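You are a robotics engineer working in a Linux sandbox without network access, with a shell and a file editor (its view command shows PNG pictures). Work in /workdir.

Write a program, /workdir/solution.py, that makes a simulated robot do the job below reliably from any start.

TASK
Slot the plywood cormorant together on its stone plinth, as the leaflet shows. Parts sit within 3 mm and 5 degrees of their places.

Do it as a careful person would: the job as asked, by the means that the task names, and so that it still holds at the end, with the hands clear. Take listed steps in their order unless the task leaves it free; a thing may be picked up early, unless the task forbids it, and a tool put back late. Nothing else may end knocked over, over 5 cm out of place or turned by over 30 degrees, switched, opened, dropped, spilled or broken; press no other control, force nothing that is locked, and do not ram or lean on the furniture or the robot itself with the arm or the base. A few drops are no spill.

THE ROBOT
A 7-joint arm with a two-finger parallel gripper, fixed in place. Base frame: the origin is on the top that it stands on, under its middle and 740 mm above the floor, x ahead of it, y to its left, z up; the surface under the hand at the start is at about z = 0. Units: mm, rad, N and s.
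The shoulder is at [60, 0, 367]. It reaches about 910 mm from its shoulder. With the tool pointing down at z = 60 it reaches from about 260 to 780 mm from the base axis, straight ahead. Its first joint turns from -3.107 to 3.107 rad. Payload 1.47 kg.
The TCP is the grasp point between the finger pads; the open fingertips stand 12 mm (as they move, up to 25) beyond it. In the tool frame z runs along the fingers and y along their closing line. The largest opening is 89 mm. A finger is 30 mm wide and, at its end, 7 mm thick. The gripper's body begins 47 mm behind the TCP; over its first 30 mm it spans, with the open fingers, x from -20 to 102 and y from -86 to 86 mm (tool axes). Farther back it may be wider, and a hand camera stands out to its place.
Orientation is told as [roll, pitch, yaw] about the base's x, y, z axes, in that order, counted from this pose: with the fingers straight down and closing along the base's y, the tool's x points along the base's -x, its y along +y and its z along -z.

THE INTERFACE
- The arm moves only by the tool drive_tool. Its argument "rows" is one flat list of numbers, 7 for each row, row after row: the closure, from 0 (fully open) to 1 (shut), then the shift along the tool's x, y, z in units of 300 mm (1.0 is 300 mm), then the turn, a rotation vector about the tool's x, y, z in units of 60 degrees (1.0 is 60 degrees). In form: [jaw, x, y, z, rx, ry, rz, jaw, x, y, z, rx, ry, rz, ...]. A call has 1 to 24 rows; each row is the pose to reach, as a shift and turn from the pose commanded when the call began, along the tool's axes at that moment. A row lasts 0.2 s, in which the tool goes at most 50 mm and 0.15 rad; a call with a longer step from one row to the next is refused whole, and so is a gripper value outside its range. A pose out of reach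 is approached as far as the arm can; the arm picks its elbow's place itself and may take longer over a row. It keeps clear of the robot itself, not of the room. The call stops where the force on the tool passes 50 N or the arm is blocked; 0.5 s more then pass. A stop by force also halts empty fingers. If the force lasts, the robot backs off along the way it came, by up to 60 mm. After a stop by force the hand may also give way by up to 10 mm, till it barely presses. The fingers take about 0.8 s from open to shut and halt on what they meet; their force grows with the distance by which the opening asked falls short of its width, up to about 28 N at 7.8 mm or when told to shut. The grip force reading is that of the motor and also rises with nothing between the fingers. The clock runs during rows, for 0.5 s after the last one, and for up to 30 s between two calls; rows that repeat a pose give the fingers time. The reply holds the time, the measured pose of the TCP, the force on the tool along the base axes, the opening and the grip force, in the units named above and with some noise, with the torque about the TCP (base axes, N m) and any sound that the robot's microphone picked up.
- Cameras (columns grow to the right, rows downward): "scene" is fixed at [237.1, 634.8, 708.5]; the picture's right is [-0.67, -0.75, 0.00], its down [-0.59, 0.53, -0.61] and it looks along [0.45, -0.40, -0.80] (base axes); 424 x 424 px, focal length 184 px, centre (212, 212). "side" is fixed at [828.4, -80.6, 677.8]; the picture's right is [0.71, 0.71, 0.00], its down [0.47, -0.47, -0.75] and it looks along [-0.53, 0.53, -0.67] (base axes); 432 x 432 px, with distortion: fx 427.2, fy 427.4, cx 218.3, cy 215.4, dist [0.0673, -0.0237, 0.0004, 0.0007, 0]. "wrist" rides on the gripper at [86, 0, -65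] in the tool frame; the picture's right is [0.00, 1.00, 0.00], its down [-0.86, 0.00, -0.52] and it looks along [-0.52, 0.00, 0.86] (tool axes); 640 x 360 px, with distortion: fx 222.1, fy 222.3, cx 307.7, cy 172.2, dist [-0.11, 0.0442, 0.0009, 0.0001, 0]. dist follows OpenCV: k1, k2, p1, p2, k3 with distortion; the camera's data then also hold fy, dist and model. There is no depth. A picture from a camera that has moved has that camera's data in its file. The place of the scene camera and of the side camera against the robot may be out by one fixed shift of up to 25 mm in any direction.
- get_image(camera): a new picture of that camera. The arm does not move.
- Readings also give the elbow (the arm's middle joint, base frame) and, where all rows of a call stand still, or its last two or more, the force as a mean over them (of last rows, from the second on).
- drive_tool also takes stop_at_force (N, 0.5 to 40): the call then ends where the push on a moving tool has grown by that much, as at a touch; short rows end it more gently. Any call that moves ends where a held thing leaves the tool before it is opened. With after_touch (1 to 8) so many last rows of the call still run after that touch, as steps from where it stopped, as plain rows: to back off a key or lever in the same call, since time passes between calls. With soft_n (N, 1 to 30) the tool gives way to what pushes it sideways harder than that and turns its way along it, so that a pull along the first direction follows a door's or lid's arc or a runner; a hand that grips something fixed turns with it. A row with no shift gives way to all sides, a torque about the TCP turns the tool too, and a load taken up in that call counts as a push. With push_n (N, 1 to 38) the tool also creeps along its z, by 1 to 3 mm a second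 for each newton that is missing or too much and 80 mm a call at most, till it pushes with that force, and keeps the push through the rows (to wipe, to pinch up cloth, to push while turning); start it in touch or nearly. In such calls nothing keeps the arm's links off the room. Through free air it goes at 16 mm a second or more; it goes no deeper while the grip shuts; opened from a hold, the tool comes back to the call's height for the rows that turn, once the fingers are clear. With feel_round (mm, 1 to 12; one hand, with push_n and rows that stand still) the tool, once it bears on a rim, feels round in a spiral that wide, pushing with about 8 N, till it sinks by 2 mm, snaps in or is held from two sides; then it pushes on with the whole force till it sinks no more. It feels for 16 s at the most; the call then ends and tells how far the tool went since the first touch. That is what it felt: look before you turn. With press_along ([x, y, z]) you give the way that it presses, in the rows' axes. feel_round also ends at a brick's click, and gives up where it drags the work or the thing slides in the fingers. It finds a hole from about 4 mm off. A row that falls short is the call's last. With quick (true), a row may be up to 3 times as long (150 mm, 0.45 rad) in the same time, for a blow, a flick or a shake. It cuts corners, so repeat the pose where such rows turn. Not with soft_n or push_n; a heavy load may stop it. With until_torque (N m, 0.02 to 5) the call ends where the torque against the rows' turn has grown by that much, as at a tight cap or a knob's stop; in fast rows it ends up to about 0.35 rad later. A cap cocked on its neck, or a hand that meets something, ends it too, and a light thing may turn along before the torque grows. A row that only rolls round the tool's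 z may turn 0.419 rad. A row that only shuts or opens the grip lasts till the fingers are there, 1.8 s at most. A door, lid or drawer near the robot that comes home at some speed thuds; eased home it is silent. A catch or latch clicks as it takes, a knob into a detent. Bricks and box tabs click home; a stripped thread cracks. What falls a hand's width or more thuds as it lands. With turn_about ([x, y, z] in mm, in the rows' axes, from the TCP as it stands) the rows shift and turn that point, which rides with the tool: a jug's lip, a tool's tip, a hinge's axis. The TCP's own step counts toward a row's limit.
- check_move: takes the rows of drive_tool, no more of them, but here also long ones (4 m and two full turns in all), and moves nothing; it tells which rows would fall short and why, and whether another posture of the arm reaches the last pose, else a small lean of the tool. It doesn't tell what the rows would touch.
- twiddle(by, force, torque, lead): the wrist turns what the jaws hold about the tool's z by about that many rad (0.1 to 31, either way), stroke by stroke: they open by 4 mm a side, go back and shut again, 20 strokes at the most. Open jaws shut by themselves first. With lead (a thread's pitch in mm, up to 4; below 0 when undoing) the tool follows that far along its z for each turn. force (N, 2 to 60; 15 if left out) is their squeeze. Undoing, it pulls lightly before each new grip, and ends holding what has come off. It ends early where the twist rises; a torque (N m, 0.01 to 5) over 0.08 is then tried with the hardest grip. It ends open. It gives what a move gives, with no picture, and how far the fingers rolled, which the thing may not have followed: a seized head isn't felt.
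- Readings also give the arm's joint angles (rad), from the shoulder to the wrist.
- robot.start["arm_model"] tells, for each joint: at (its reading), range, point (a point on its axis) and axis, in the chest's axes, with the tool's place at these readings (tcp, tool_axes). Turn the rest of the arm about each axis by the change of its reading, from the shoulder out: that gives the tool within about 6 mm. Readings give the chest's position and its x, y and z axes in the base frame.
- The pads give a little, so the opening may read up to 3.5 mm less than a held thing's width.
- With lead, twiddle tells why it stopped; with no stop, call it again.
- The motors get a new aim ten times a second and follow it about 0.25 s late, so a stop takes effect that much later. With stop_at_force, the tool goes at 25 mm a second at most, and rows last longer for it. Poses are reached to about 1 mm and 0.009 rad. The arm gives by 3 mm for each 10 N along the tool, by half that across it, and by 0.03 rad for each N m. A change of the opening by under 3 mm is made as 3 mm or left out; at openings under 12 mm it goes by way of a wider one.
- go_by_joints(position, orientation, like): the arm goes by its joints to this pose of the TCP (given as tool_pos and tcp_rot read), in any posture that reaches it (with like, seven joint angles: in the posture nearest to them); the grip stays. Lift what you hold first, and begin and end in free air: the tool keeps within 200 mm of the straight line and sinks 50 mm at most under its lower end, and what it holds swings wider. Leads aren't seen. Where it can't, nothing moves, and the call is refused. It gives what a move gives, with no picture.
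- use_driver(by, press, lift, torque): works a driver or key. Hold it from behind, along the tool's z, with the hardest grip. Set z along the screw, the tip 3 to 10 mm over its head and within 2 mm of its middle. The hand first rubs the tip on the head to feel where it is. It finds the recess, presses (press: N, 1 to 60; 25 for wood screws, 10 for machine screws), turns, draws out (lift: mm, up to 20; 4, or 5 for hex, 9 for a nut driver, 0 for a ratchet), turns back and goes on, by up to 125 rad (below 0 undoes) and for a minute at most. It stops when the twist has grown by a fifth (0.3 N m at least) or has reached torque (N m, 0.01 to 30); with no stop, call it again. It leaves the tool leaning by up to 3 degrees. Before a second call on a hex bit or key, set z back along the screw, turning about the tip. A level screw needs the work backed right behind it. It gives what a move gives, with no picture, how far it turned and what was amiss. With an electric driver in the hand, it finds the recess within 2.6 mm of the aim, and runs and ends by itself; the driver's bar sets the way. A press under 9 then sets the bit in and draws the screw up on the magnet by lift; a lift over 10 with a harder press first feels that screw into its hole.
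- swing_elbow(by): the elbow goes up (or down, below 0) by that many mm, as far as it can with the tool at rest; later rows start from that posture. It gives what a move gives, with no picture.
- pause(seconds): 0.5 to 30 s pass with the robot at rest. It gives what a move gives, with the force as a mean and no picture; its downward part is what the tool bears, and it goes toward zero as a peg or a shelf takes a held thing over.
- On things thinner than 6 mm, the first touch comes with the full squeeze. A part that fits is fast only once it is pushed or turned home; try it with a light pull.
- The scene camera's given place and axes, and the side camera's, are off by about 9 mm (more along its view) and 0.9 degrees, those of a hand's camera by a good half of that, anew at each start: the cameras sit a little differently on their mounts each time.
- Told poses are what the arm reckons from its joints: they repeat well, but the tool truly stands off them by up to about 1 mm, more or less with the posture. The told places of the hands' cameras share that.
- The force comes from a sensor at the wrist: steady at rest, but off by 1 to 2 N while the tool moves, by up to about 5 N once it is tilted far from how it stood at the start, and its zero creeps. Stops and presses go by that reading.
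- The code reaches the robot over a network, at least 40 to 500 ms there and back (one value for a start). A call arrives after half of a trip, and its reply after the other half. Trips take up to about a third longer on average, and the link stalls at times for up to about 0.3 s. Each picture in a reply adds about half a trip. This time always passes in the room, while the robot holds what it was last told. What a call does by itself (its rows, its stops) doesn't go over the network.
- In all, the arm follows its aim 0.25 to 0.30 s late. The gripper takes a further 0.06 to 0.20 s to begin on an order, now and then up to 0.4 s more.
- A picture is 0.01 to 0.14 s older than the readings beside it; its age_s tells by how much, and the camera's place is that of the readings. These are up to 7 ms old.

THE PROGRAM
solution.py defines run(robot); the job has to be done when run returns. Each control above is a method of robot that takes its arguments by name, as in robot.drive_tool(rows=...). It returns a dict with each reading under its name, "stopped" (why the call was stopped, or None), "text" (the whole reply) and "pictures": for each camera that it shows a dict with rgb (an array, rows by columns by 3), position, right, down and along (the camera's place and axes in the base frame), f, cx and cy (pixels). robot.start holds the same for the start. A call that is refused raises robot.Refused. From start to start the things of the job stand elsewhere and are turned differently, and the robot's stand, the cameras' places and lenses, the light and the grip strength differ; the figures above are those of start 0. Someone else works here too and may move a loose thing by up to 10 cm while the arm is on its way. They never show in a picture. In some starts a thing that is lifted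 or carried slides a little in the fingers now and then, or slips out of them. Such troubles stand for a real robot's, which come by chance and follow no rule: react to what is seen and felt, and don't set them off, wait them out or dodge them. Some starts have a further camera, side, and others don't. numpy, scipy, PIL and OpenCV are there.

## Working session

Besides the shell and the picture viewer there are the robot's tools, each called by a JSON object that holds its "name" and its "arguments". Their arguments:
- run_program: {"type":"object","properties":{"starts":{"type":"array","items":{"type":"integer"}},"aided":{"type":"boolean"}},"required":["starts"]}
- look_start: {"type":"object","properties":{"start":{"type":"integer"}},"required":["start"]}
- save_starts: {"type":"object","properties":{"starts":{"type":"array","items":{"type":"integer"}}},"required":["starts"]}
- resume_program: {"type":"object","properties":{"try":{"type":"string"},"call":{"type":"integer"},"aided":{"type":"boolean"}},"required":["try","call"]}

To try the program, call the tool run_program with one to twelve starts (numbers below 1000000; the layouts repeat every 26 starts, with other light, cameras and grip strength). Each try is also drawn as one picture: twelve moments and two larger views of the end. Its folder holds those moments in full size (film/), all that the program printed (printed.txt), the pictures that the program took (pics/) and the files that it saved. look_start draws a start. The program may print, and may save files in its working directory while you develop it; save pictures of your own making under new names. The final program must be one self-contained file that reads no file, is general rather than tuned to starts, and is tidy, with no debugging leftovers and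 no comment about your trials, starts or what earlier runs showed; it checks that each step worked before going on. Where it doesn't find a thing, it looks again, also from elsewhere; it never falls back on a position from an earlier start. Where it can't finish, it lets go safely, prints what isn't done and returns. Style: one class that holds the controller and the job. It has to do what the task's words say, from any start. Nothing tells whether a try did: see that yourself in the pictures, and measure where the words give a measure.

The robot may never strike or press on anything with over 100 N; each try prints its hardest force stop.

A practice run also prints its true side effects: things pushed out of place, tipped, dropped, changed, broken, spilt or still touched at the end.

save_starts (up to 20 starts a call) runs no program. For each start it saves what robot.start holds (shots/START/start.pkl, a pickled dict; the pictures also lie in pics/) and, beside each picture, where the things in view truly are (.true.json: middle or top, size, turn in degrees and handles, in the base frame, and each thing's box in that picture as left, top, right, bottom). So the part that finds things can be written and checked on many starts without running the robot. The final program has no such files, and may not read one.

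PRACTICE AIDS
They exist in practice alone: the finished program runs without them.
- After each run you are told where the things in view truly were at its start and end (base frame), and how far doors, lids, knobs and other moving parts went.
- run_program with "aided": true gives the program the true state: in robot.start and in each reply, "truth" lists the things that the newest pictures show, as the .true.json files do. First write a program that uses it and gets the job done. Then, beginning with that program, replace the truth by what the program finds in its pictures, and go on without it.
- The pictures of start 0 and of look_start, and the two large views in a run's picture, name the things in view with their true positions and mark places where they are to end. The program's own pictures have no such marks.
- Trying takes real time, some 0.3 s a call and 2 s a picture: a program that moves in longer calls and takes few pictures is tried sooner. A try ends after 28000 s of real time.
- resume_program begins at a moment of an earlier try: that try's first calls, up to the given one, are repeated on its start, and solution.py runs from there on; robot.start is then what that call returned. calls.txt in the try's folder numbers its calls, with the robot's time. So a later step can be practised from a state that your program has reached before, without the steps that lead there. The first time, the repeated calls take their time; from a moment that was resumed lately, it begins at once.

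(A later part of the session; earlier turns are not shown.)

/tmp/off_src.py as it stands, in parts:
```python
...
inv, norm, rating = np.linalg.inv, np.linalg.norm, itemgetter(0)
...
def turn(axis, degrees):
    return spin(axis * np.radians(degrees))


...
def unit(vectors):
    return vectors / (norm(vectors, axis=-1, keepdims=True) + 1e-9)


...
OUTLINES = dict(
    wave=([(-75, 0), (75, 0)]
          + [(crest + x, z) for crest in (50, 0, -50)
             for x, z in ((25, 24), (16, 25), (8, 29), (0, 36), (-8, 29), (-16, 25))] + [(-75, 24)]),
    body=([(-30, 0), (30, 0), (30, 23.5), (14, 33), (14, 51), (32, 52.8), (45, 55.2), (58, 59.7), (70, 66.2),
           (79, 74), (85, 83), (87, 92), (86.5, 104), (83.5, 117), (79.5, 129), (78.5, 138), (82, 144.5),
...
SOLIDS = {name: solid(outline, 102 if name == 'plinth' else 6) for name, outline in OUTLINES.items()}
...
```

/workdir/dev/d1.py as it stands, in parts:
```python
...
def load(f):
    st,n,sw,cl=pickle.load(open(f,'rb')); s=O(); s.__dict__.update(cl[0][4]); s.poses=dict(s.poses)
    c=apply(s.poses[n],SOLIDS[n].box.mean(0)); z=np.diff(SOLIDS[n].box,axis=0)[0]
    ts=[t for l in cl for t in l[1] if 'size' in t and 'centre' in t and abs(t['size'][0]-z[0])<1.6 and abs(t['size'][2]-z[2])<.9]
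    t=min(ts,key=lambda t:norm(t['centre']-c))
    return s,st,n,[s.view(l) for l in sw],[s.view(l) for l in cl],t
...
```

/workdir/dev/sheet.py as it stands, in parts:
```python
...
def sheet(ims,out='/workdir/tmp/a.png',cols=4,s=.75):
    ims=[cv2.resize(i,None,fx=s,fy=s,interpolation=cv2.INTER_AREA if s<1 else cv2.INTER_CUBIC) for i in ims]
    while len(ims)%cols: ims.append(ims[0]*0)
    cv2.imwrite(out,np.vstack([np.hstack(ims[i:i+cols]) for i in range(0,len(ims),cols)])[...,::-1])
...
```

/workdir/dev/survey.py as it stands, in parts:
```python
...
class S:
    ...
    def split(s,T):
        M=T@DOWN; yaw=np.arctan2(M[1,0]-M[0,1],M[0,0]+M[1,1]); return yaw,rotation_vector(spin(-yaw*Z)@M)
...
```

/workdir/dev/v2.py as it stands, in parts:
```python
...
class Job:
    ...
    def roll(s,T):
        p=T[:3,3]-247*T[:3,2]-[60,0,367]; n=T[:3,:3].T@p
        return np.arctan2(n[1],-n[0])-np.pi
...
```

```bash
cd /workdir; cat dev/slides.py; cat dev/sheet.py; cat dev/off.py | head -40
```

```text
import glob,re,sys,numpy as np
for f in sorted(sum((glob.glob(f'/workdir/runs/{p}_*/full.txt') for p in sys.argv[1:]),[])):
    out=[];cur=None;kind=''
    for l in open(f):
        w=l.split()
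        if len(w)<2: continue
        if w[1]=='TRANSFER': kind=w[3][0].upper()+':'
        if w[1]=='picked': cur=[kind+w[2],int(w[0]),None]; kind=''; out.append(cur); m=re.search(r'\[(.*?)\] tilt (\d+)',l); cur.append(m and (np.array(m[1].split(),float),int(m[2])))
        if w[1]=='grip' and cur and cur[2] is None:
            m=re.search(r'\[(.*?)\] tilt (\d+)',l); cur[2]=m and '%.0f,%.0f,%.0f/%s'%(*map(float,m[1].split()),m[2]) if m and (abs(float(m[1].split()[2]))>1.9 or int(m[2])>2 or ':' in cur[0]) else ''
        if w[1]=='SETBACK' and 'slipped' in l:
            if cur and cur[0].split(':')[-1]==w[3] and int(w[0])-cur[1]<100 and not kind and 'OUT' not in str(cur[2]): cur[2]=(cur[2] or '')+'OUT%d'%(int(w[0])-cur[1])
            else: out.append([kind+w[3],0,'OUTlift']); kind=''
    print(f.split('/')[-2],len(out),' '.join(f'{c[0]}({c[2]})' for c in out if c[2]))
import pickle,numpy as np,cv2,sys
def sheet(ims,out='/workdir/tmp/a.png',cols=4,s=.75):
    ims=[cv2.resize(i,None,fx=s,fy=s,interpolation=cv2.INTER_AREA if s<1 else cv2.INTER_CUBIC) for i in ims]
    while len(ims)%cols: ims.append(ims[0]*0)
    cv2.imwrite(out,np.vstack([np.hstack(ims[i:i+cols]) for i in range(0,len(ims),cols)])[...,::-1])
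def label(im,t):
    im=np.ascontiguousarray(im).copy(); cv2.putText(im,t,(4,20),0,.7,(255,0,255),2); return im
if __name__=='__main__':
    L=pickle.load(open(f'/workdir/runs/{sys.argv[1]}/log.pkl','rb'))
    sheet([label(l[3]['rgb'],l[0]) for l in L if l[3] is not None and (len(sys.argv)<3 or l[0] in sys.argv[2:])])
import pickle,glob,sys,time
src="".join(open(f"/workdir/src/{f}.py").read() for f in ("a_geometry","b_shapes","b2_solids","b3_paint","b4_grips","c_motion","d_vision","e_job"))
exec(compile(src,'/tmp/off_src.py','exec')); open('/tmp/off_src.py','w').write(src)
from sheet import sheet,label as caption
np.set_printoptions(precision=2,suppress=True,linewidth=200)
RACK=dict(wave=(240,-110),body=(90,115),white=(-300,-110),yellow=(-195,40),orange=(-300,-35),red=(-195,-35),brown=(-195,-110),tail=(-300,40),wing1=(242,40),wing2=(232,-35))
class O(Cormorant):
    def __init__(s): s.mount=np.zeros(6); s.white=np.ones(3,np.float32); s.poses={}; s.ground=12; s.random=np.random.default_rng(0)
    def tool(s): return frame(Rotation.from_euler('xyz',s.now['tcp_rot']).as_matrix()@DOWN[:3,:3],s.now['tool_pos'])
    def view(s,l):
        s.now=l[2]; s.robot=SimpleNamespace(get_image=lambda camera:dict(pictures=dict(wrist=l[3]))); v=s.look(); v.tag=l[0]; v.truth=l[1]; return v
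    def draw(s,v,names,k=2,reach=1.5):
        im=cv2.resize((v.rgb**.8*255*(.6+.4*v.clear[...,None])).astype(np.uint8),None,fx=k,fy=k,interpolation=cv2.INTER_CUBIC)
        for n in names:
            for P,c in ((s.silhouette(n,s.poses,v)[1],(255,0,255)),(s.edges(n,s.poses,v,reach)[1],(0,255,0))):
                for p in P: cv2.circle(im,tuple(np.round(((p+.5)*k-.5)*16).astype(int)),12,c,-1,cv2.LINE_AA,4)
        return caption(im,v.tag)
def six(T): return np.r_[T[:3,3],np.degrees(rotation_vector(T))]
RUNS=sorted(glob.glob('/workdir/runs/01[12]_*/log.pkl'))
```

```bash
cd /workdir; python - <<'EOF'
import glob,re,numpy as np
n=0
for f in sorted(sum((glob.glob(f'runs/{p}_*/full.txt') for p in ('019','020','026','029','030')),[])):
    cur=None
    for l in open(f):
        w=l.split()
        if len(w)<3: continue
        if w[1]=='picked':
            cur=l.strip() if float(w[3])<7 else None
        elif w[1]=='peck' and cur:
            m=re.findall(r'\[(.*?)\] tilt (\d+)',l[l.index(']')+1:]); m0=re.findall(r'\[(.*?)\] tilt (\d+)',cur)
            if m and m0:
                a=np.array(m[0][0].split(),float); b=np.array(m0[0][0].split(),float); n+=1
                if abs(a[2])>2.2 or abs(b[2])>2.2 or abs(a[0])>3: print(f[5:-9],cur,'|',l.strip())
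            cur=None
print(n)
EOF
for r in 3 17 1 23; do grep "plan white" runs/030_start$r/full.txt | head -1; done; grep -h "plan white rise" runs/0{19,20,26}_*/full.txt | awk '{$1="";print}' | cut -c1-60 | sort | uniq -c | sort -rn | head -20
```

```text
019_start14 779 picked red 6.0 [ 0.7  0.8 -7.5] tilt 0 | 798 peck 35.7 rise 15.6 at [0. 0.] [  0.   -0.8 -12.7] tilt 1
019_start14 911 picked tail 6.0 [-0.5 -0.5 -0.1] tilt 0 | 928 peck 17.5 rise 0.0 at [0. 0.] [ 1.  -0.8 -4. ] tilt 1
019_start22 1432 picked orange 6.1 [-0.4 -1.4  0.2] tilt 0 | 1450 peck 14.8 rise 14.3 at [-0. -0.] [ -1.2  -0.2 -10.9] tilt 1
019_start22 1534 picked brown 6.1 [ 0.   1.  -0.3] tilt 1 | 1549 peck 12.6 rise 12.6 at [ 0. -0.] [-1.7 -0.1 -4.8] tilt 0
019_start23 477 picked red 6.1 [ 0.3  0.3 -0.3] tilt 0 | 494 peck 16.7 rise 15.6 at [ 0. -0.] [-0.4 -0.2 -4.7] tilt 0
019_start24 127 picked body 5.9 [-1.6  2.2 -9.9] tilt 0 | 141 peck 9.8 rise 0.0 at [0. 0.] [ -0.9   1.  -10. ] tilt 0
019_start24 185 picked white 5.9 [0.6 1.  0.5] tilt 0 | 203 peck 24.4 rise 0.0 at [0. 0.] [-1.1 -0.2 -4.4] tilt 8
019_start24 366 picked white 5.9 [-0.5 -0.5  0.6] tilt 1 | 383 peck 23.6 rise 0.0 at [ 0. -0.] [ 0.8 -1.  -3.6] tilt 8
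019_start24 746 picked body 5.9 [  0.7   0.1 -10. ] tilt 0 | 759 peck 10.0 rise 0.0 at [0. 0.] [  1.2   1.2 -10.1] tilt 0
019_start24 1631 picked white 5.9 [ 0.1  0.3 -0.9] tilt 59 | 1657 peck 14.0 rise 0.0 at [-0.  0.] [ 3.  -0.5 -2.5] tilt 4
019_start3 1343 picked brown 6.1 [-0.4 -0.1 -1.1] tilt 1 | 1360 peck 13.1 rise 12.6 at [0. 0.] [-0.7 -0.8 -2.5] tilt 5
020_start10 124 picked body 6.0 [ -3.1   0.9 -22.2] tilt 3 | 138 peck 27.1 rise 0.0 at [18.  -5.1] [ -7.5   0.7 -18.1] tilt 17
020_start16 243 picked yellow 6.0 [ 0.4  0.8 -0.4] tilt 0 | 260 peck 18.6 rise 18.1 at [-0.9  0.1] [ 0.4 -0.2 -4.6] tilt 0
020_start16 358 picked red 6.0 [-0.4 -0.5 -6.3] tilt 0 | 374 peck 15.9 rise 15.6 at [0.2 0.3] [-1.  -0.1 -6. ] tilt 1
020_start16 495 picked brown 6.0 [-0.3 -0.   0.4] tilt 1 | 508 peck 21.6 rise 12.6 at [-0.8  0.6] [-1.1 -0.1 -5.4] tilt 0
020_start16 743 picked wing2 6.0 [ 0.1 -0.  -0. ] tilt 0 | 760 peck 5.1 rise 0.0 at [-0.  -2.5] [ 0.9 -0.7 -5.3] tilt 1
020_start17 91 picked wave 6.1 [-0.5  0.1 -4.9] tilt 1 | 102 peck 5.3 rise 0.0 at [ 0.5 -0.5] [-0.7  0.  -5.3] tilt 1
020_start7 286 picked white 6.0 [-0.6  0.1 -0.8] tilt 38 | 307 peck 22.1 rise 0.0 at [-0.2  0.7] [ 0.6 -0.4 -3.3] tilt 2
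020_start7 584 picked red 6.0 [-0.4  0.5  0.4] tilt 0 | 602 peck 15.5 rise 15.6 at [ 0.5 -0.7] [-1.   0.6 -6.4] tilt 1
026_start10 137 picked body 6.0 [ -0.5   1.1 -12.5] tilt 0 | 150 peck 12.8 rise 0.0 at [0.4 0.4] [ -0.3   0.5 -13. ] tilt 0
026_start16 1056 picked brown 6.0 [-0.2  0.5 -0.1] tilt 1 | 1070 peck 12.7 rise 12.6 at [ 0.2 -0.3] [-0.3  0.7 -2.6] tilt 0
026_start17 1159 picked orange 6.1 [-0.6 -1.5 -0.3] tilt 0 | 1181 peck 14.3 rise 14.3 at [-0.5 -0.2] [-0.7  1.2 -7.4] tilt 0
026_start17 1216 picked red 6.1 [-0.   0.2  0.3] tilt 0 | 1243 peck 14.9 rise 15.6 at [1.  1.3] [-0.7 -1.2 -6. ] tilt 0
026_start23 322 picked body 6.1 [  0.2  -0.5 -11.1] tilt 0 | 345 peck 11.4 rise 0.0 at [ 1.3 -0.4] [ -1.1  -0.1 -11.5] tilt 0
026_start24 1412 picked wave 5.9 [ 1.   0.2 -0.5] tilt 91 | 1430 peck 7.7 rise 0.0 at [-3.5 -1.4] [ 3.6  1.5 -3.7] tilt 3
026_start24 1819 picked orange 5.9 [-1.5 -0.9 -0.7] tilt 0 | 1837 peck 13.7 rise 14.3 at [ 0.  -0.2] [-1.   1.5 -4.8] tilt 0
026_start4 464 picked yellow 5.9 [ 0.  -1.2  0.2] tilt 0 | 487 peck 26.5 rise 18.1 at [-0.3  0.2] [-2.6  1.4 -2.8] tilt 1
026_start6 94 picked wave 6.0 [-1.   2.7 -8.8] tilt 1 | 107 peck 9.0 rise 0.0 at [ 0.6 -0.3] [-0.6  0.8 -9. ] tilt 1
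026_start6 488 picked yellow 6.0 [ 0.5  0.9 -0.1] tilt 0 | 514 peck 17.6 rise 18.1 at [-0.3 -0.5] [-1.  -0.1 -4.7] tilt 0
026_start6 819 picked tail 6.0 [ 0.2 -0.4 -3.4] tilt 1 | 841 peck 18.0 rise 0.0 at [0.4 0.7] [ 1.4 -0.1 -3. ] tilt 1
026_start6 1411 picked tail 6.0 [ 1.3 -1.4  0.7] tilt 71 | 1428 peck 16.2 rise 0.0 at [-0.3  0.2] [ 3.7  0.7 -0.2] tilt 0
029_start7 289 picked wave 6.0 [-0.  -1.3  0.1] tilt 1 | 300 peck 6.7 rise 0.0 at [-0.4 -0.4] [ 0.2 -0.1 -3.8] tilt 3
030_start1 183 picked white 6.0 [-0.4  1.7 -0.4] tilt 0 | 204 peck 5.7 rise 0.0 at [0.2 0.9] [ 0.1 -1.9 -5.8] tilt 1
030_start1 735 picked red 6.0 [ 0.3  0.6 -0.2] tilt 0 | 752 peck 16.1 rise 15.6 at [-0.3 -0.5] [ 2.1  1.4 -3.1] tilt 0
030_start12 772 picked body 6.1 [-0.8 -0.4 -0.1] tilt 0 | 794 peck 1.8 rise 0.0 at [ 2.7 -0.7] [-3.3  0.9  0.1] tilt 1
030_start14 104 picked wave 6.0 [  0.4  -1.5 -12.5] tilt 1 | 122 peck 16.3 rise 0.0 at [-1.   0.5] [  2.9   0.  -11.3] tilt 5
030_start14 890 picked yellow 6.0 [ 0.6 -0.1 -0.3] tilt 0 | 910 peck 27.9 rise 18.1 at [ 1.3 -0.1] [ 1.2 -0.2 -3.9] tilt 0
030_start14 1026 picked red 6.0 [-0.1  0.5 -0.1] tilt 0 | 1053 peck 15.2 rise 15.6 at [0.3 0.7] [ 0.9 -0.2 -2.4] tilt 0
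030_start17 216 picked white 6.1 [-1.2  0.5 -7.8] tilt 23 | 231 peck 33.2 rise 0.0 at [-0.9  0.4] [ -2.5   1.  -11.2] tilt 27
030_start22 89 picked wave 6.1 [ -0.7   1.7 -13.3] tilt 3 | 98 peck 22.6 rise 0.0 at [-0.4 -2.5] [ -1.    4.  -12.6] tilt 7
030_start3 382 picked white 6.1 [ 2.2 -0.1 -7.8] tilt 22 | 398 peck 29.3 rise 0.0 at [0.2 0.2] [ 1.2  0.  -7.4] tilt 22
030_start4 348 picked red 5.9 [-0.6  1.5  0.5] tilt 0 | 365 peck 16.5 rise 15.6 at [ 0.4 -1.2] [ 1.1 -0.2 -6.5] tilt 1
030_start6 1750 picked tail 6.0 [-0.1  0.8 -0.6] tilt 0 | 1770 peck 21.6 rise 0.0 at [ 0.2 -0.6] [-1.6 -1.2 -6.6] tilt 1
030_start9 1059 picked wing1 6.0 [-1.  -1.9 -0.3] tilt 148 | 1076 peck 11.6 rise 0.0 at [-11.3  -0.3] [ 0.5  2.1 -3. ] tilt 101
030_start9 1535 picked wing1 6.0 [-1.  -2.1 -0.3] tilt 140 | 1553 peck 12.0 rise 0.0 at [-11.8   0.3] [ 0.5  1.6 -2.5] tilt 102
030_start9 1980 picked wing1 6.0 [-0.3 -2.1  0. ] tilt 148 | 1999 peck 11.8 rise 0.0 at [-11.6   0.8] [ 0.6  1.7 -2.3] tilt 101
030_start9 2167 picked wing1 6.0 [-1.5 -1.3  0. ] tilt 148 | 2183 peck 11.7 rise 0.0 at [-11.2   0. ] [ 0.6  1.8 -2.7] tilt 101
030_start9 2251 picked wing1 6.0 [ 0.6  2.2 -1.1] tilt 148 | 2262 peck 11.8 rise 0.0 at [-11.7   0.2] [ 0.6  1.8 -2.8] tilt 101
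438
364 plan white rise 0.0 [ 28.8  -0.   41.4  25.1   0.  178.2] cpu 0.5
202 plan white rise 0.0 [-28.8   0.   41.4  -0.  -16.   -0. ] cpu 0.4
166 plan white rise 0.0 [ 28.8  -0.   41.4  25.1   0.  178.2] cpu 0.4
180 plan white rise 0.0 [-28.8   0.   41.4  -0.  -16.   -0. ] cpu 0.5
      6  plan white rise 0.0 [28.8 0. 41.4 0. 16. 0. ] cpu 0.4
      4  plan white rise 0.0 [28.8 0. 41.4 0. 16. 0. ] cpu 0.3
      4  plan white rise 0.0 [28.8 0. 41.4 0. 16. 0. ] cpu 0.2
      3  plan white rise 0.0 [-28.8 0. 41.4 -25.1 0. 178.2] cpu 0.2
      1  plan white rise 2.1 [ -1.1 20.1 9.5 -112.2 115.1 34.1] cpu 
      1  plan white rise 1.2 [ -0.2 23.4 20.6 -91. 74.9 40.2] cpu 49
      1  plan white rise 1.2 [ -0.1 -23.4 19.8 60.7 -37.2 69.4] cpu 
      1  plan white rise 0.0 [28.8 0. 41.4 0. 16. 0. ] cpu 0.5
      1  plan white rise 0.0 [28.8 0. 41.4 0. 16. 0. ] cpu 0.1
      1  plan white rise 0.0 [-28.8 0. 41.4 -25.1 0. 178.2] cpu 0.5
      1  plan white rise 0.0 [-28.8 0. 41.4 -25.1 0. 178.2] cpu 0.4
      1  plan white rise 0.0 [-28.8 0. 41.4 -25.1 0. 178.2] cpu 0.3
      1  plan white rise 0.0 [-28.8 0. 41.4 -25.1 0. 178.2] cpu 0.1
      1  plan white rise 0.0 [-25.4 0. 40. -12.6 0. 179.6] cpu 0.4
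      1  plan white rise 0.0 [ 9.5 0. -9.7 -0. -178.7 -0. ] cpu 1.9
      1  plan white rise 0.0 [ 32. -0. 42.1 37.4 0. 176.1] cpu 0.1
      1  plan white rise 0.0 [ 1. -21.4 29.4 30.9 -22.1 85.3] cpu 5.
      1  plan white rise 0.0 [ 0.5 23.9 29.8 -43.3 47.4 82.9] cpu 7.
      1  plan white rise 0.0 [ -3.3 -20.1 30.4 8.5 -35.4 91.6] cpu 9
      1  plan white rise 0.0 [ -1.3 23.7 25. -54.2 34.1 74.1] cpu 7.
```

```bash
cd /workdir/dev; python - <<'EOF'
from off import *
ims=[]
for r in (3,17):
    L=pickle.load(open(f'/workdir/runs/030_start{r}/log.pkl','rb'))
    i=[i for i,l in enumerate(L) if l[0]=='held_white'][0]
    ims+=[L[i-1][3]['rgb'],L[i][3]['rgb'],L[i+2][3]['rgb']]
sheet(ims,cols=3,s=1)
EOF
```

```text
(no output)
```

View /workdir/tmp/a.png

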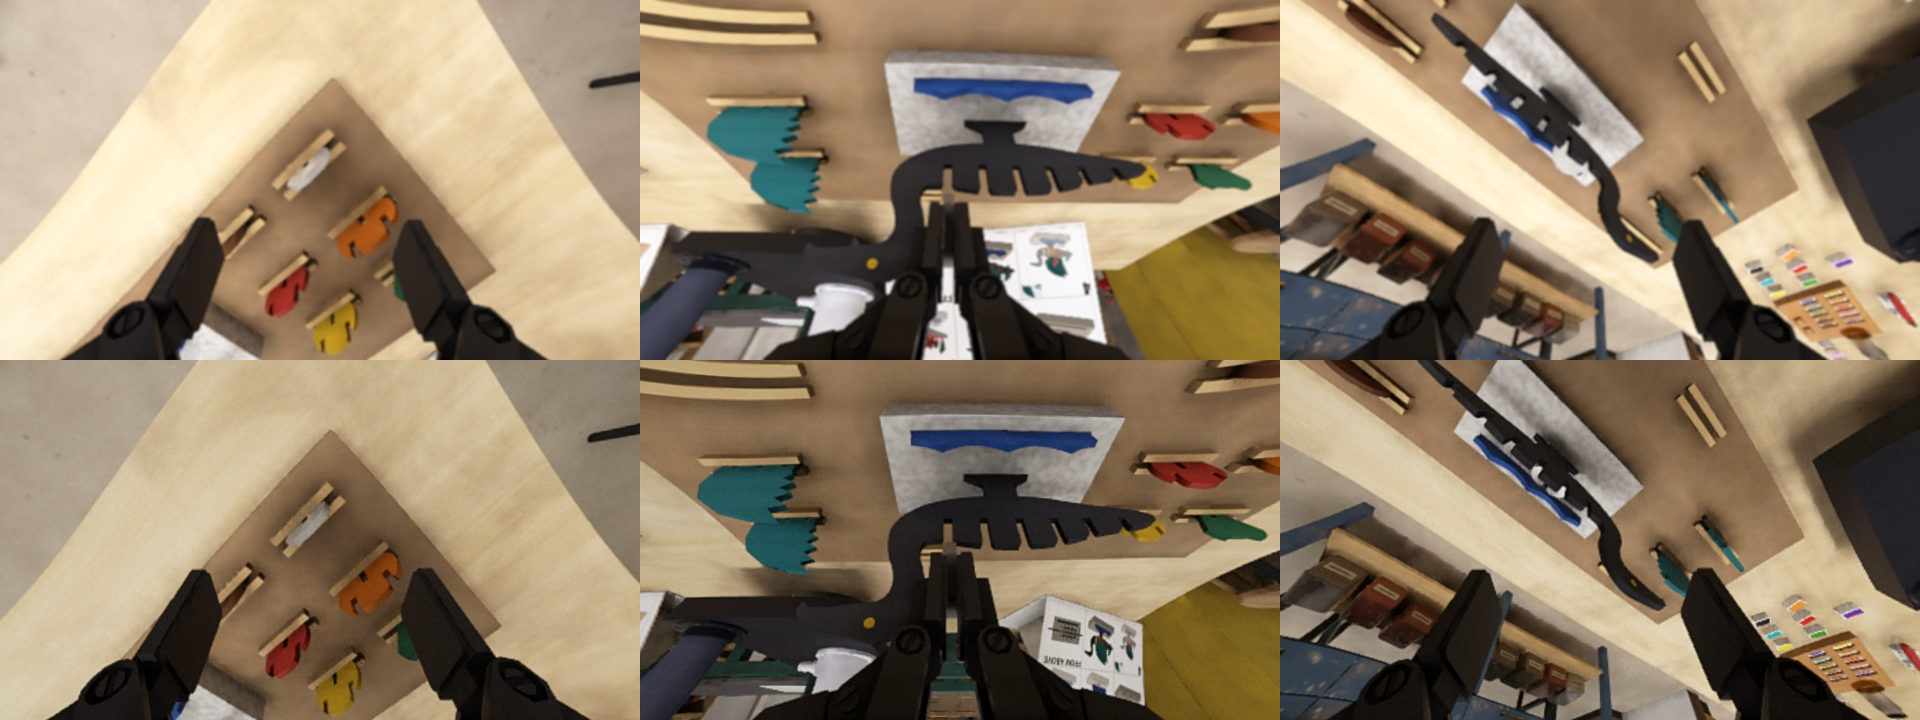

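```bash
cd /workdir; grep "peck" runs/030_start3/full.txt | tail -13 | cut -c1-90; echo == 6; grep -v "swing\|   fit\|plan .* None\|mount\|survey" runs/030_start6/full.txt | awk '/DROP tail/{p=1} /INSPECT tail/{p=0} p' | cut -c1-150; echo == 12;  grep -v "swing\|   fit\|plan .* None\|survey" runs/030_start12/full.txt | awk '/DROP body/{p=1} /INSPECT body/{p=0} p' | cut -c1-150
```

```text
398 peck 29.3 rise 0.0 at [0.2 0.2] [ 1.2  0.  -7.4] tilt 22 
404 peck 29.7 rise 0.0 at [1.2 0. ] [ 1.4  0.1 -7.6] tilt 22 
410 peck 29.3 rise 0.0 at [-1.4 -0.3] [ 1.9  0.5 -7.3] tilt 21 
417 peck 28.9 rise 0.0 at [-0.2  2.5] [ 1.6 -0.3 -7. ] tilt 21 
424 peck 30.2 rise 0.0 at [-0.2 -1.2] [ 1.8  0.4 -7.1] tilt 22 
430 peck 29.4 rise 0.0 at [ 2.8 -0.6] [ 1.7 -0.2 -7.5] tilt 21 
438 peck 29.2 rise 0.0 at [-2.7 -0.4] [ 1.3  0.5 -6.9] tilt 22 
446 peck 29.2 rise 0.0 at [ 4.7 -0.3] [ 1.8  0.4 -7.3] tilt 21 
454 peck 27.8 rise 0.0 at [-4.8  0.2] [ 1.3 -0.1 -6.9] tilt 21 
465 peck 28.4 rise 0.0 at [0.2 4.2] [ 1.3 -0.1 -7.4] tilt 21 
473 peck 31.3 rise 0.0 at [-0.6 -3.2] [ 1.2  0.4 -7.2] tilt 21 
480 peck 32.5 rise 0.0 at [-0.1 -4.6] [ 1.6  0.7 -7.6] tilt 20 
488 peck 29.9 rise 0.0 at [-3.1 -2. ] [ 1.6  0.2 -7. ] tilt 21  R
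== 6
482 DROP tail 0.53 [401.7 180.9 169.3]
482 SETBACK DROP tail
537 located tail [ 0.4  1.  -0.1] tilt 73 est tilt 73 lean 73 [-202.7   19.7   10.5]
562 DRAG tail True [360.2 166.7  20.7] [-0.2  7.9  0. ]
581 located tail [-0.4 -0.3 -0.5] tilt 76 est tilt 77 lean 76 [-185.9   16.7   10.2]
581 plan tail rise 0.0 [  0.  -22.8  39.4  43.4  47.3 -82.9] cpu 4.4
581 TRANSFER tail edge>foot0 tilts 19 58 open 65 exit [ 0.  0. 45.]
618 picked tail 54.0 [-0.4 -1.  -0.2] tilt 76
618 stopped stopped in row 10: the held thing left the tool; the commanded pose is now the m
621 SETBACK the tail part slipped out of the fingers
678 located tail [ 0.6  0.4 -0.2] tilt 102 est tilt 102 lean 68 [-297.     2.6   13.4]
678 plan tail rise 6.1 [ -2.   18.1  34.6 -92.1 -68.9 -33. ] cpu 13.9
678 TRANSFER tail edge>board90 tilts 12 25 open 60 exit [ 0.  0. 45.]
720 SETBACK the fingers met something beside the tail part
743 located tail [-0.7 -0.5 -0.2] tilt 102 est tilt 102 lean 68 [-296.7    2.7   13.4]
743 plan tail rise 6.1 [   2.   -18.1   34.6   78.1 -104.5   78.8] cpu 10.8
743 TRANSFER tail edge>board90 tilts 12 25 open 60 exit [ 0.  0. 45.]
788 picked tail 48.4 [ 0.  -0.9 -0.1] tilt 100
803 peck 6.5 rise 6.1 at [-0.1 -6.7] [-0.  -0.5 -1.8] tilt 88 
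825 located tail [ 0.6 -1.  -0.1] tilt 90 est tilt 91 lean 89 [-102.6   74.6    2. ]
825 plan tail rise 0.0 [  0.2 -23.2  39.4  34.9  56.6 -88.5] cpu 2.2
825 TRANSFER tail edge>foot0 tilts 33 59 open 61 exit [ 0.  0. 45.]
856 picked tail 48.4 [ 1.3 -1.4  0.9] tilt 90
856 stopped stopped in row 13: the held thing left the tool; the commanded pose is now the m
859 SETBACK the tail part slipped out of the fingers
907 located tail [ 0.7  0.4 -0. ] tilt 90 est tilt 90 lean 88 [-159.7  118.     2.6]
907 plan tail rise 1.1 [ -3.3  23.1  32.  -92.2 -68.6 -32.7] cpu 13.5
907 TRANSFER tail edge>board90 tilts 26 25 open 60 exit [ 0.  0. 45.]
955 picked tail 48.4 [ 0.2  0.4 -1. ] tilt 90
968 peck 1.1 rise 1.1 at [-0.4  1. ] [-0.1  0.9 -1.6] tilt 90 
986 located tail [-0.2  0.7  0.2] tilt 90 est tilt 91 lean 89 [-127.6   75.5    2.3]
986 plan tail rise 0.0 [ -0.4  22.2  38.  -49.1 -11.  -75.7] cpu 3.3
986 TRANSFER tail edge>foot0 tilts 50 46 open 60 exit [ 0.  0. 45.]
1012 SETBACK the fingers met something beside the tail part
1028 located tail [ 0.3 -0.7  0.2] tilt 90 est tilt 91 lean 89 [-127.7   75.5    2.3]
1028 plan tail rise 0.0 [  0.4 -22.2  38.   11.5 -51.3  93.5] cpu 3.0
1028 TRANSFER tail edge>foot0 tilts 50 46 open 60 exit [ 0.  0. 45.]
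1059 SETBACK the fingers met something beside the tail part
1075 located tail [ 0.4 -0.5  0.2] tilt 90 est tilt 91 lean 89 [-127.6   75.5    2.5]
1075 plan tail rise 0.9 [  3.5 -18.9  31.5  79.6  49.8 -49.8] cpu 11.2
1075 TRANSFER tail edge>board90 tilts 1 0 open 60 exit [ 0.  0. 45.]
1115 picked tail 50.0 [ 0.5 -0.5 -1.3] tilt 90
1128 peck 1.1 rise 0.9 at [-0.3 -1.1] [ 2.1 -0.9 -0.8] tilt 90 
1153 located tail [-0.6  0.9  0.9] tilt 90 est tilt 91 lean 89 [-126.2 -123.8    2.1]
1153 plan tail rise 0.0 [  0.   22.8  39.4 -43.4  47.3  82.9] cpu 4.6
1153 TRANSFER tail edge>foot0 tilts 33 58 open 65 exit [ 0.  0. 45.]
1182 stopped stopped in row 3: the held thing left the tool; the commanded pose is now the me
1184 SETBACK the tail part slipped out of the fingers
1249 located tail [-0.   0.8  0. ] tilt 90 est tilt 91 lean 89 [-132.  -113.9    2.2]
1249 plan tail rise 0.9 [  7.8  18.9  23.9 -90.   -0.6  -0.6] cpu 13.9
1249 TRANSFER tail edge>board90 tilts 1 0 open 60 exit [ 0.  0. 45.]
1298 picked tail 51.6 [-0.2  0.2 -2.2] tilt 91
1312 peck 0.6 rise 0.9 at [-0.3  0.6] [ 0.3  0.4 -2.5] tilt 90 
1334 located tail [-0.4  1.1  0.6] tilt 90 est tilt 90 lean 89 [-125.4 -121.2    1.9]
1334 plan tail rise 0.0 [  0.   22.8  38.2 -45.2  45.2  81.5] cpu 3.6
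1334 TRANSFER tail edge>foot0 tilts 32 58 open 65 exit [ 0.  0. 45.]
1365 picked tail 49.6 [ -2.6 -38.4   3. ] tilt 84
1365 stopped stopped in row 1: the held thing left the tool; the commanded pose is now the me
1366 SETBACK the tail part slipped out of the fingers
1425 located tail [-0.6  0.8  0.1] tilt 90 est tilt 90 lean 89 [-127.3 -120.7    2.2]
1425 plan tail rise 0.0 [  0.2  23.2  39.4 -34.9  56.6  88.5] cpu 6.5
1425 TRANSFER tail edge>foot0 tilts 32 59 open 61 exit [ 0.  0. 45.]
1457 stopped stopped in row 4: the held thing left the tool; the commanded pose is now the me
1458 SETBACK the tail part slipped out of the fingers
1509 located tail [ 0.8 -0.4  1. ] tilt 90 est tilt 91 lean 89 [-129.9 -115.1    2.6]
1509 plan tail rise 1.1 [ -3.8 -23.1  31.   32.8  70.  -92.5] cpu 17.8
1509 TRANSFER tail edge>board90 tilts 25 25 open 60 exit [ 0.  0. 45.]
1561 STOP None [-0.9, -1.2, -1.2] [-1.2 -2.3 -3.5  0.6  0.2 -0.3] [0.356, 0.627, 0.007, 1.941, 0.569, 0.812, 0.824]
1562 picked tail 48.4 [ 1.  -0.9 -0.2] tilt 90
1578 peck 1.1 rise 1.1 at [ 0.1 -1. ] [-0.9  1.1 -1.7] tilt 90 
1590 located tail [ 0.2 -0.4 -0.6] tilt 90 est tilt 91 lean 88 [-251.   102.2    2.5]
1590 plan tail rise 0.0 [  0.  -22.8  39.4  43.4  47.3 -82.9] cpu 4.4
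1590 TRANSFER tail edge>foot0 tilts 33 58 open 65 exit [ 0.  0. 45.]
1616 stopped stopped in row 4: the held thing left the tool; the commanded pose is now the me
1618 SETBACK the tail part slipped out of the fingers
1663 located tail [-0.6  0.3 -0.6] tilt 90 est tilt 91 lean 88 [-252.9  116.7    2.7]
1663 plan tail rise 0.0 [  2.2  23.4  33.9 -62.6  22.6  65.8] cpu 2.6
1663 TRANSFER tail edge>foot12 tilts 34 60 open 60 exit [ 0.  0. 45.]
1691 picked tail 48.4 [ 0.1  0.1 -0.4] tilt 90
1707 peck 1.5 rise 0.0 at [-0.9  0.1] [ 1.2  2.4 -1.4] tilt 11 
1734 located tail [-0.2  0.3  0. ] tilt 0 est tilt 0 lean 0 [-128.  -131.8   27.7]
1734 plan tail rise 0.0 [-0.   0.  57.7  0.  -0.   0. ] cpu 0.1
1750 picked tail 6.0 [-0.1  0.8 -0.6] tilt 0
1770 peck 21.6 rise 0.0 at [ 0.2 -0.6] [-1.6 -1.2 -6.6] tilt 1 
1777 peck 6.0 rise 0.0 at [ 1.  -0.3] [-1.5 -1.4 -7. ] tilt 1 
== 12
130 DROP body 0.24 [314.9 438.3 238.8]
130 SETBACK DROP body
147 mount [ 0.1  0.7  7.9 -0.2 -0.2 -0.2] ground 11.0 missing []
191 SETBACK the body part is not where it seemed to be
227 mount [ 0.1  0.7  7.9 -0.2 -0.2 -0.2] ground 11.0 missing []
272 SETBACK the body part is not where it seemed to be
306 mount [ 0.1  0.7  7.9 -0.2 -0.2 -0.2] ground 11.0 missing []
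354 SETBACK the body part is not where it seemed to be
389 mount [ 0.1  0.7  7.9 -0.2 -0.2 -0.2] ground 11.0 missing []
436 SETBACK the body part is not where it seemed to be
472 mount [ 0.1  0.7  7.9 -0.2 -0.2 -0.2] ground 11.0 missing []
518 SETBACK the body part is not where it seemed to be
552 mount [ 0.1  0.7  7.9 -0.2 -0.2 -0.2] ground 11.0 missing []
597 located body [-1.5 -0.5  0.9] tilt 60 est tilt 60 lean 59 [86.  28.4 43.9]
640 DRAG body True [352.5 455.5  54.9] [-40.3 -15.4   0. ]
653 located body [-0.8 -0.   0.6] tilt 65 est tilt 65 lean 64 [85.9 34.3 36.9]
653 plan body rise 0.0 [ 70.8  17.4 126.8 -17.2 -36.3 -90.4] cpu 2.9
653 TRANSFER body edge>rack3 tilts 33 35 open 32 exit [ 0.  0. 45.]
695 picked body 20.7 [-2.3 -1.4 -0.3] tilt 63
711 regrip [ 0.2 -0.4 -0.4] tilt 4 -> [-1.7  2.6  0.5] tilt 4
718 peck 10.8 rise 0.0 at [-1.4  1.4] [-1.1  2.5 -0.6] tilt 4 
723 peck 10.9 rise 0.0 at [-0.3 -0.8] [-0.8  2.3 -0.3] tilt 3 
729 peck 0.3 rise 0.0 at [0.8 0.7] [-1.7  2.  -0.4] tilt 3 
743 located body [-0.5 -0.6 -0.1] tilt 0 est tilt 0 lean 0 [ 93.1 116.   75.7]
743 plan body rise 0.0 [  5.    0.  102.7   0.   -0.    0. ] cpu 0.0
772 picked body 6.1 [-0.8 -0.4 -0.1] tilt 0
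794 peck 1.8 rise 0.0 at [ 2.7 -0.7] [-3.3  0.9  0.1] tilt 1 
```

```bash
cd /workdir/dev; python - <<'EOF'
from off import *
from scipy.spatial import ConvexHull
for n in ('wing1','tail','white','brown','yellow','orange','body'):
    P=np.array(OUTLINES[n],float); c=SOLIDS[n].centre[::2]; h=ConvexHull(P); V=P[h.vertices]; out=[]
    for a,b in zip(V,np.roll(V,-1,0)):
        d=unit(b-a); t=(c-a)@d; L=norm(b-a); nrm=np.array([d[1],-d[0]]); hgt=(a-c)@nrm
        if 0<t<L:
            # roll that puts this normal down
            r=min(range(-180,180),key=lambda r:(turn(Y,r)[:3,:3]@np.array([nrm[0],0,nrm[1]]))[2])
            out.append('%d(m %.0f,%.0f)'%(r,np.degrees(np.arctan2(t,hgt)),np.degrees(np.arctan2(L-t,hgt))))
    print(n,c,out)
EOF
grep -v "swing\|   fit\|plan .* None\|mount\|survey" ../runs/030_start9/full.txt | awk '/DROP wing1/{p=1} p' | head -32 | cut -c1-150
```

```text
wing1 [ 1.34 41.99] ['-73(m 19,37)', '0(m 37,49)', '149(m 23,18)']
tail [ 0.12 27.69] ['-70(m 42,45)', '0(m 25,25)', '70(m 45,42)', '118(m 6,15)', '-180(m 32,33)', '-118(m 15,6)']
white [ 0.38 21.38] ['36(m 8,3)', '47(m 9,2)', '59(m 9,2)', '70(m 9,2)', '82(m 9,2)', '93(m 9,2)', '105(m 9,3)', '116(m 9,3)', '128(m 8,4)', '140(m 8,5)', '151(m 7,5)', '163(m 6,6)', '174(m 5,7)', '-174(m 5,7)', '-163(m 4,8)', '-151(m 3,9)', '-140(m 3,9)', '-128(m 3,9)', '-116(m 2,9)', '-105(m 2,9)', '-93(m 2,9)', '-82(m 2,9)', '-70(m 3,9)', '-59(m 3,8)', '-47(m 4,7)', '-36(m 4,7)', '0(m 29,27)']
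brown [ 0.08 18.63] ['34(m 5,6)', '46(m 5,6)', '57(m 6,5)', '69(m 7,4)', '81(m 8,2)', '94(m 10,1)', '106(m 11,0)', '141(m 12,0)', '153(m 11,2)', '164(m 10,3)', '175(m 7,6)', '-175(m 5,8)', '-164(m 3,10)', '-153(m 1,11)', '-94(m 1,10)', '-81(m 2,8)', '-69(m 4,7)', '-57(m 5,6)', '-46(m 6,5)', '-34(m 6,5)', '0(m 30,29)']
yellow [ 0.   24.34] ['-147(m 7,14)', '-116(m 0,7)', '-108(m 1,6)', '-99(m 2,5)', '-91(m 3,4)', '-82(m 4,3)', '-73(m 6,2)', '-65(m 7,1)', '-56(m 7,0)', '-48(m 8,0)', '-40(m 8,0)', '-32(m 8,0)', '0(m 32,32)', '32(m 0,8)', '40(m 0,8)', '48(m 0,8)', '56(m 0,7)', '65(m 1,7)', '73(m 2,6)', '82(m 3,4)', '91(m 4,3)', '99(m 5,2)', '108(m 6,1)', '116(m 7,0)', '147(m 14,7)', '164(m 10,4)', '174(m 7,6)', '-174(m 6,7)', '-164(m 4,10)']
orange [-0.46 25.92] ['0(m 32,33)', '75(m 1,7)', '84(m 3,5)', '94(m 4,3)', '103(m 6,2)', '112(m 8,0)', '153(m 16,2)', '164(m 9,4)', '174(m 7,5)', '-174(m 7,5)', '-164(m 6,7)', '-153(m 4,15)', '-112(m 1,7)', '-103(m 2,6)', '-94(m 3,4)', '-84(m 5,3)', '-75(m 6,2)', '-66(m 8,0)']
body [ 9.28 75.67] ['0(m 27,15)', '56(m 40,65)', '-157(m 59,64)', '-39(m 49,12)']
640 DROP wing1 0.64 [449.3 420.5 305.5]
640 SETBACK DROP wing1
707 located wing1 [ 0.5 -0.7  1. ] tilt 90 est tilt 90 lean 90 [140.9  61.2   2.3]
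741 DRAG wing1 True [372.4 510.9  12.8] [ 5.7 26.9  0. ]
762 located wing1 [ 1.4 -0.5  0.4] tilt 90 est tilt 90 lean 90 [172.1  54.    2.5]
762 plan wing1 rise 0.0 [-18.  -20.7  22.5  76.3 119.5 -93.2] cpu 5.3
762 TRANSFER wing1 edge>rack101 tilts 32 64 open 77 exit [ 0.  0. 45.]
800 STOP None [1.1, -0.6, 0.3] [ 2.3  1.2 -3.6 -0.1  0.3  0.1] [0.908, 0.726, 0.206, 1.897, 1.482, 0.051, -1.827]
801 picked wing1 64.4 [ 0.7  0.4 -0.2] tilt 90
809 regrip [ 0.1 -3.4  1.7] tilt 99 -> [-1.2 -1.5 -1.4] tilt 99
814 peck 10.8 rise 0.0 at [-10.6  -0.5] [-1.5 -1.7 -2. ] tilt 99 
819 peck 11.2 rise 0.0 at [-10.9  -0.4] [-1.4 -1.7 -1.9] tilt 99 
824 peck -0.2 rise 0.0 at [0.2 0.4] [-1.6 -1.9 -1.9] tilt 99 
846 located wing1 [-0.3 -0.7 -0.4] tilt 148 est tilt 148 lean 0 [-268.4  -32.9   35.2]
846 plan wing1 rise 0.0 [ -24.2    0.     6.1   -0.  -144.5   -0. ] cpu 9.7
846 TRANSFER wing1 face>rack101 tilts 4 44 open 20 exit [ 0.  0. 45.]
888 picked wing1 6.0 [ 0.  -1.5 -0. ] tilt 149
899 peck 11.5 rise 0.0 at [-11.2   0.8] [ 1.  -2.3 -0.7] tilt 101 
904 peck 12.0 rise 0.0 at [-11.9  -0.7] [ 0.4 -2.3 -0.8] tilt 101 
909 peck 11.8 rise 0.0 at [-11.5   0.2] [ 0.6 -2.3 -1.3] tilt 101 
914 peck 12.0 rise 0.0 at [-11.8  -1.6] [ 0.6 -1.9 -1.4] tilt 101 
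920 peck 0.9 rise 0.0 at [-1.  2.] [ 0.3 -2.1 -0.9] tilt 101 
943 located wing1 [-0.8 -0.4 -0.2] tilt 148 est tilt 148 lean 0 [-262.9  -33.2   35.1]
943 plan wing1 rise 0.0 [ -24.2    0.     6.1   -0.  -144.5   -0. ] cpu 9.4
943 TRANSFER wing1 face>rack101 tilts 4 44 open 20 exit [ 0.  0. 45.]
982 picked wing1 6.0 [-0.6 -2.6 -0.8] tilt 148
994 peck 11.4 rise 0.0 at [-11.2  -0.2] [ 0.  -1.7 -1. ] tilt 101 
998 peck 11.7 rise 0.0 at [-11.4  -1. ] [ 0.1 -2.1 -1.2] tilt 101 
1005 peck 0.8 rise 0.0 at [-0.9  1.1] [ 0.3 -2.1 -1.4] tilt 101 
1029 located wing1 [-0.4 -0.3 -0.8] tilt 148 est tilt 148 lean 1 [-263.3   41.7   34.8]
1029 plan wing1 rise 0.0 [ -41.8   -0.    22.5 -151.2   -0.    97.7] cpu 7.0
1029 TRANSFER wing1 face>rack101 tilts 34 13 open 20 exit [ 0.  0. 45.]
```

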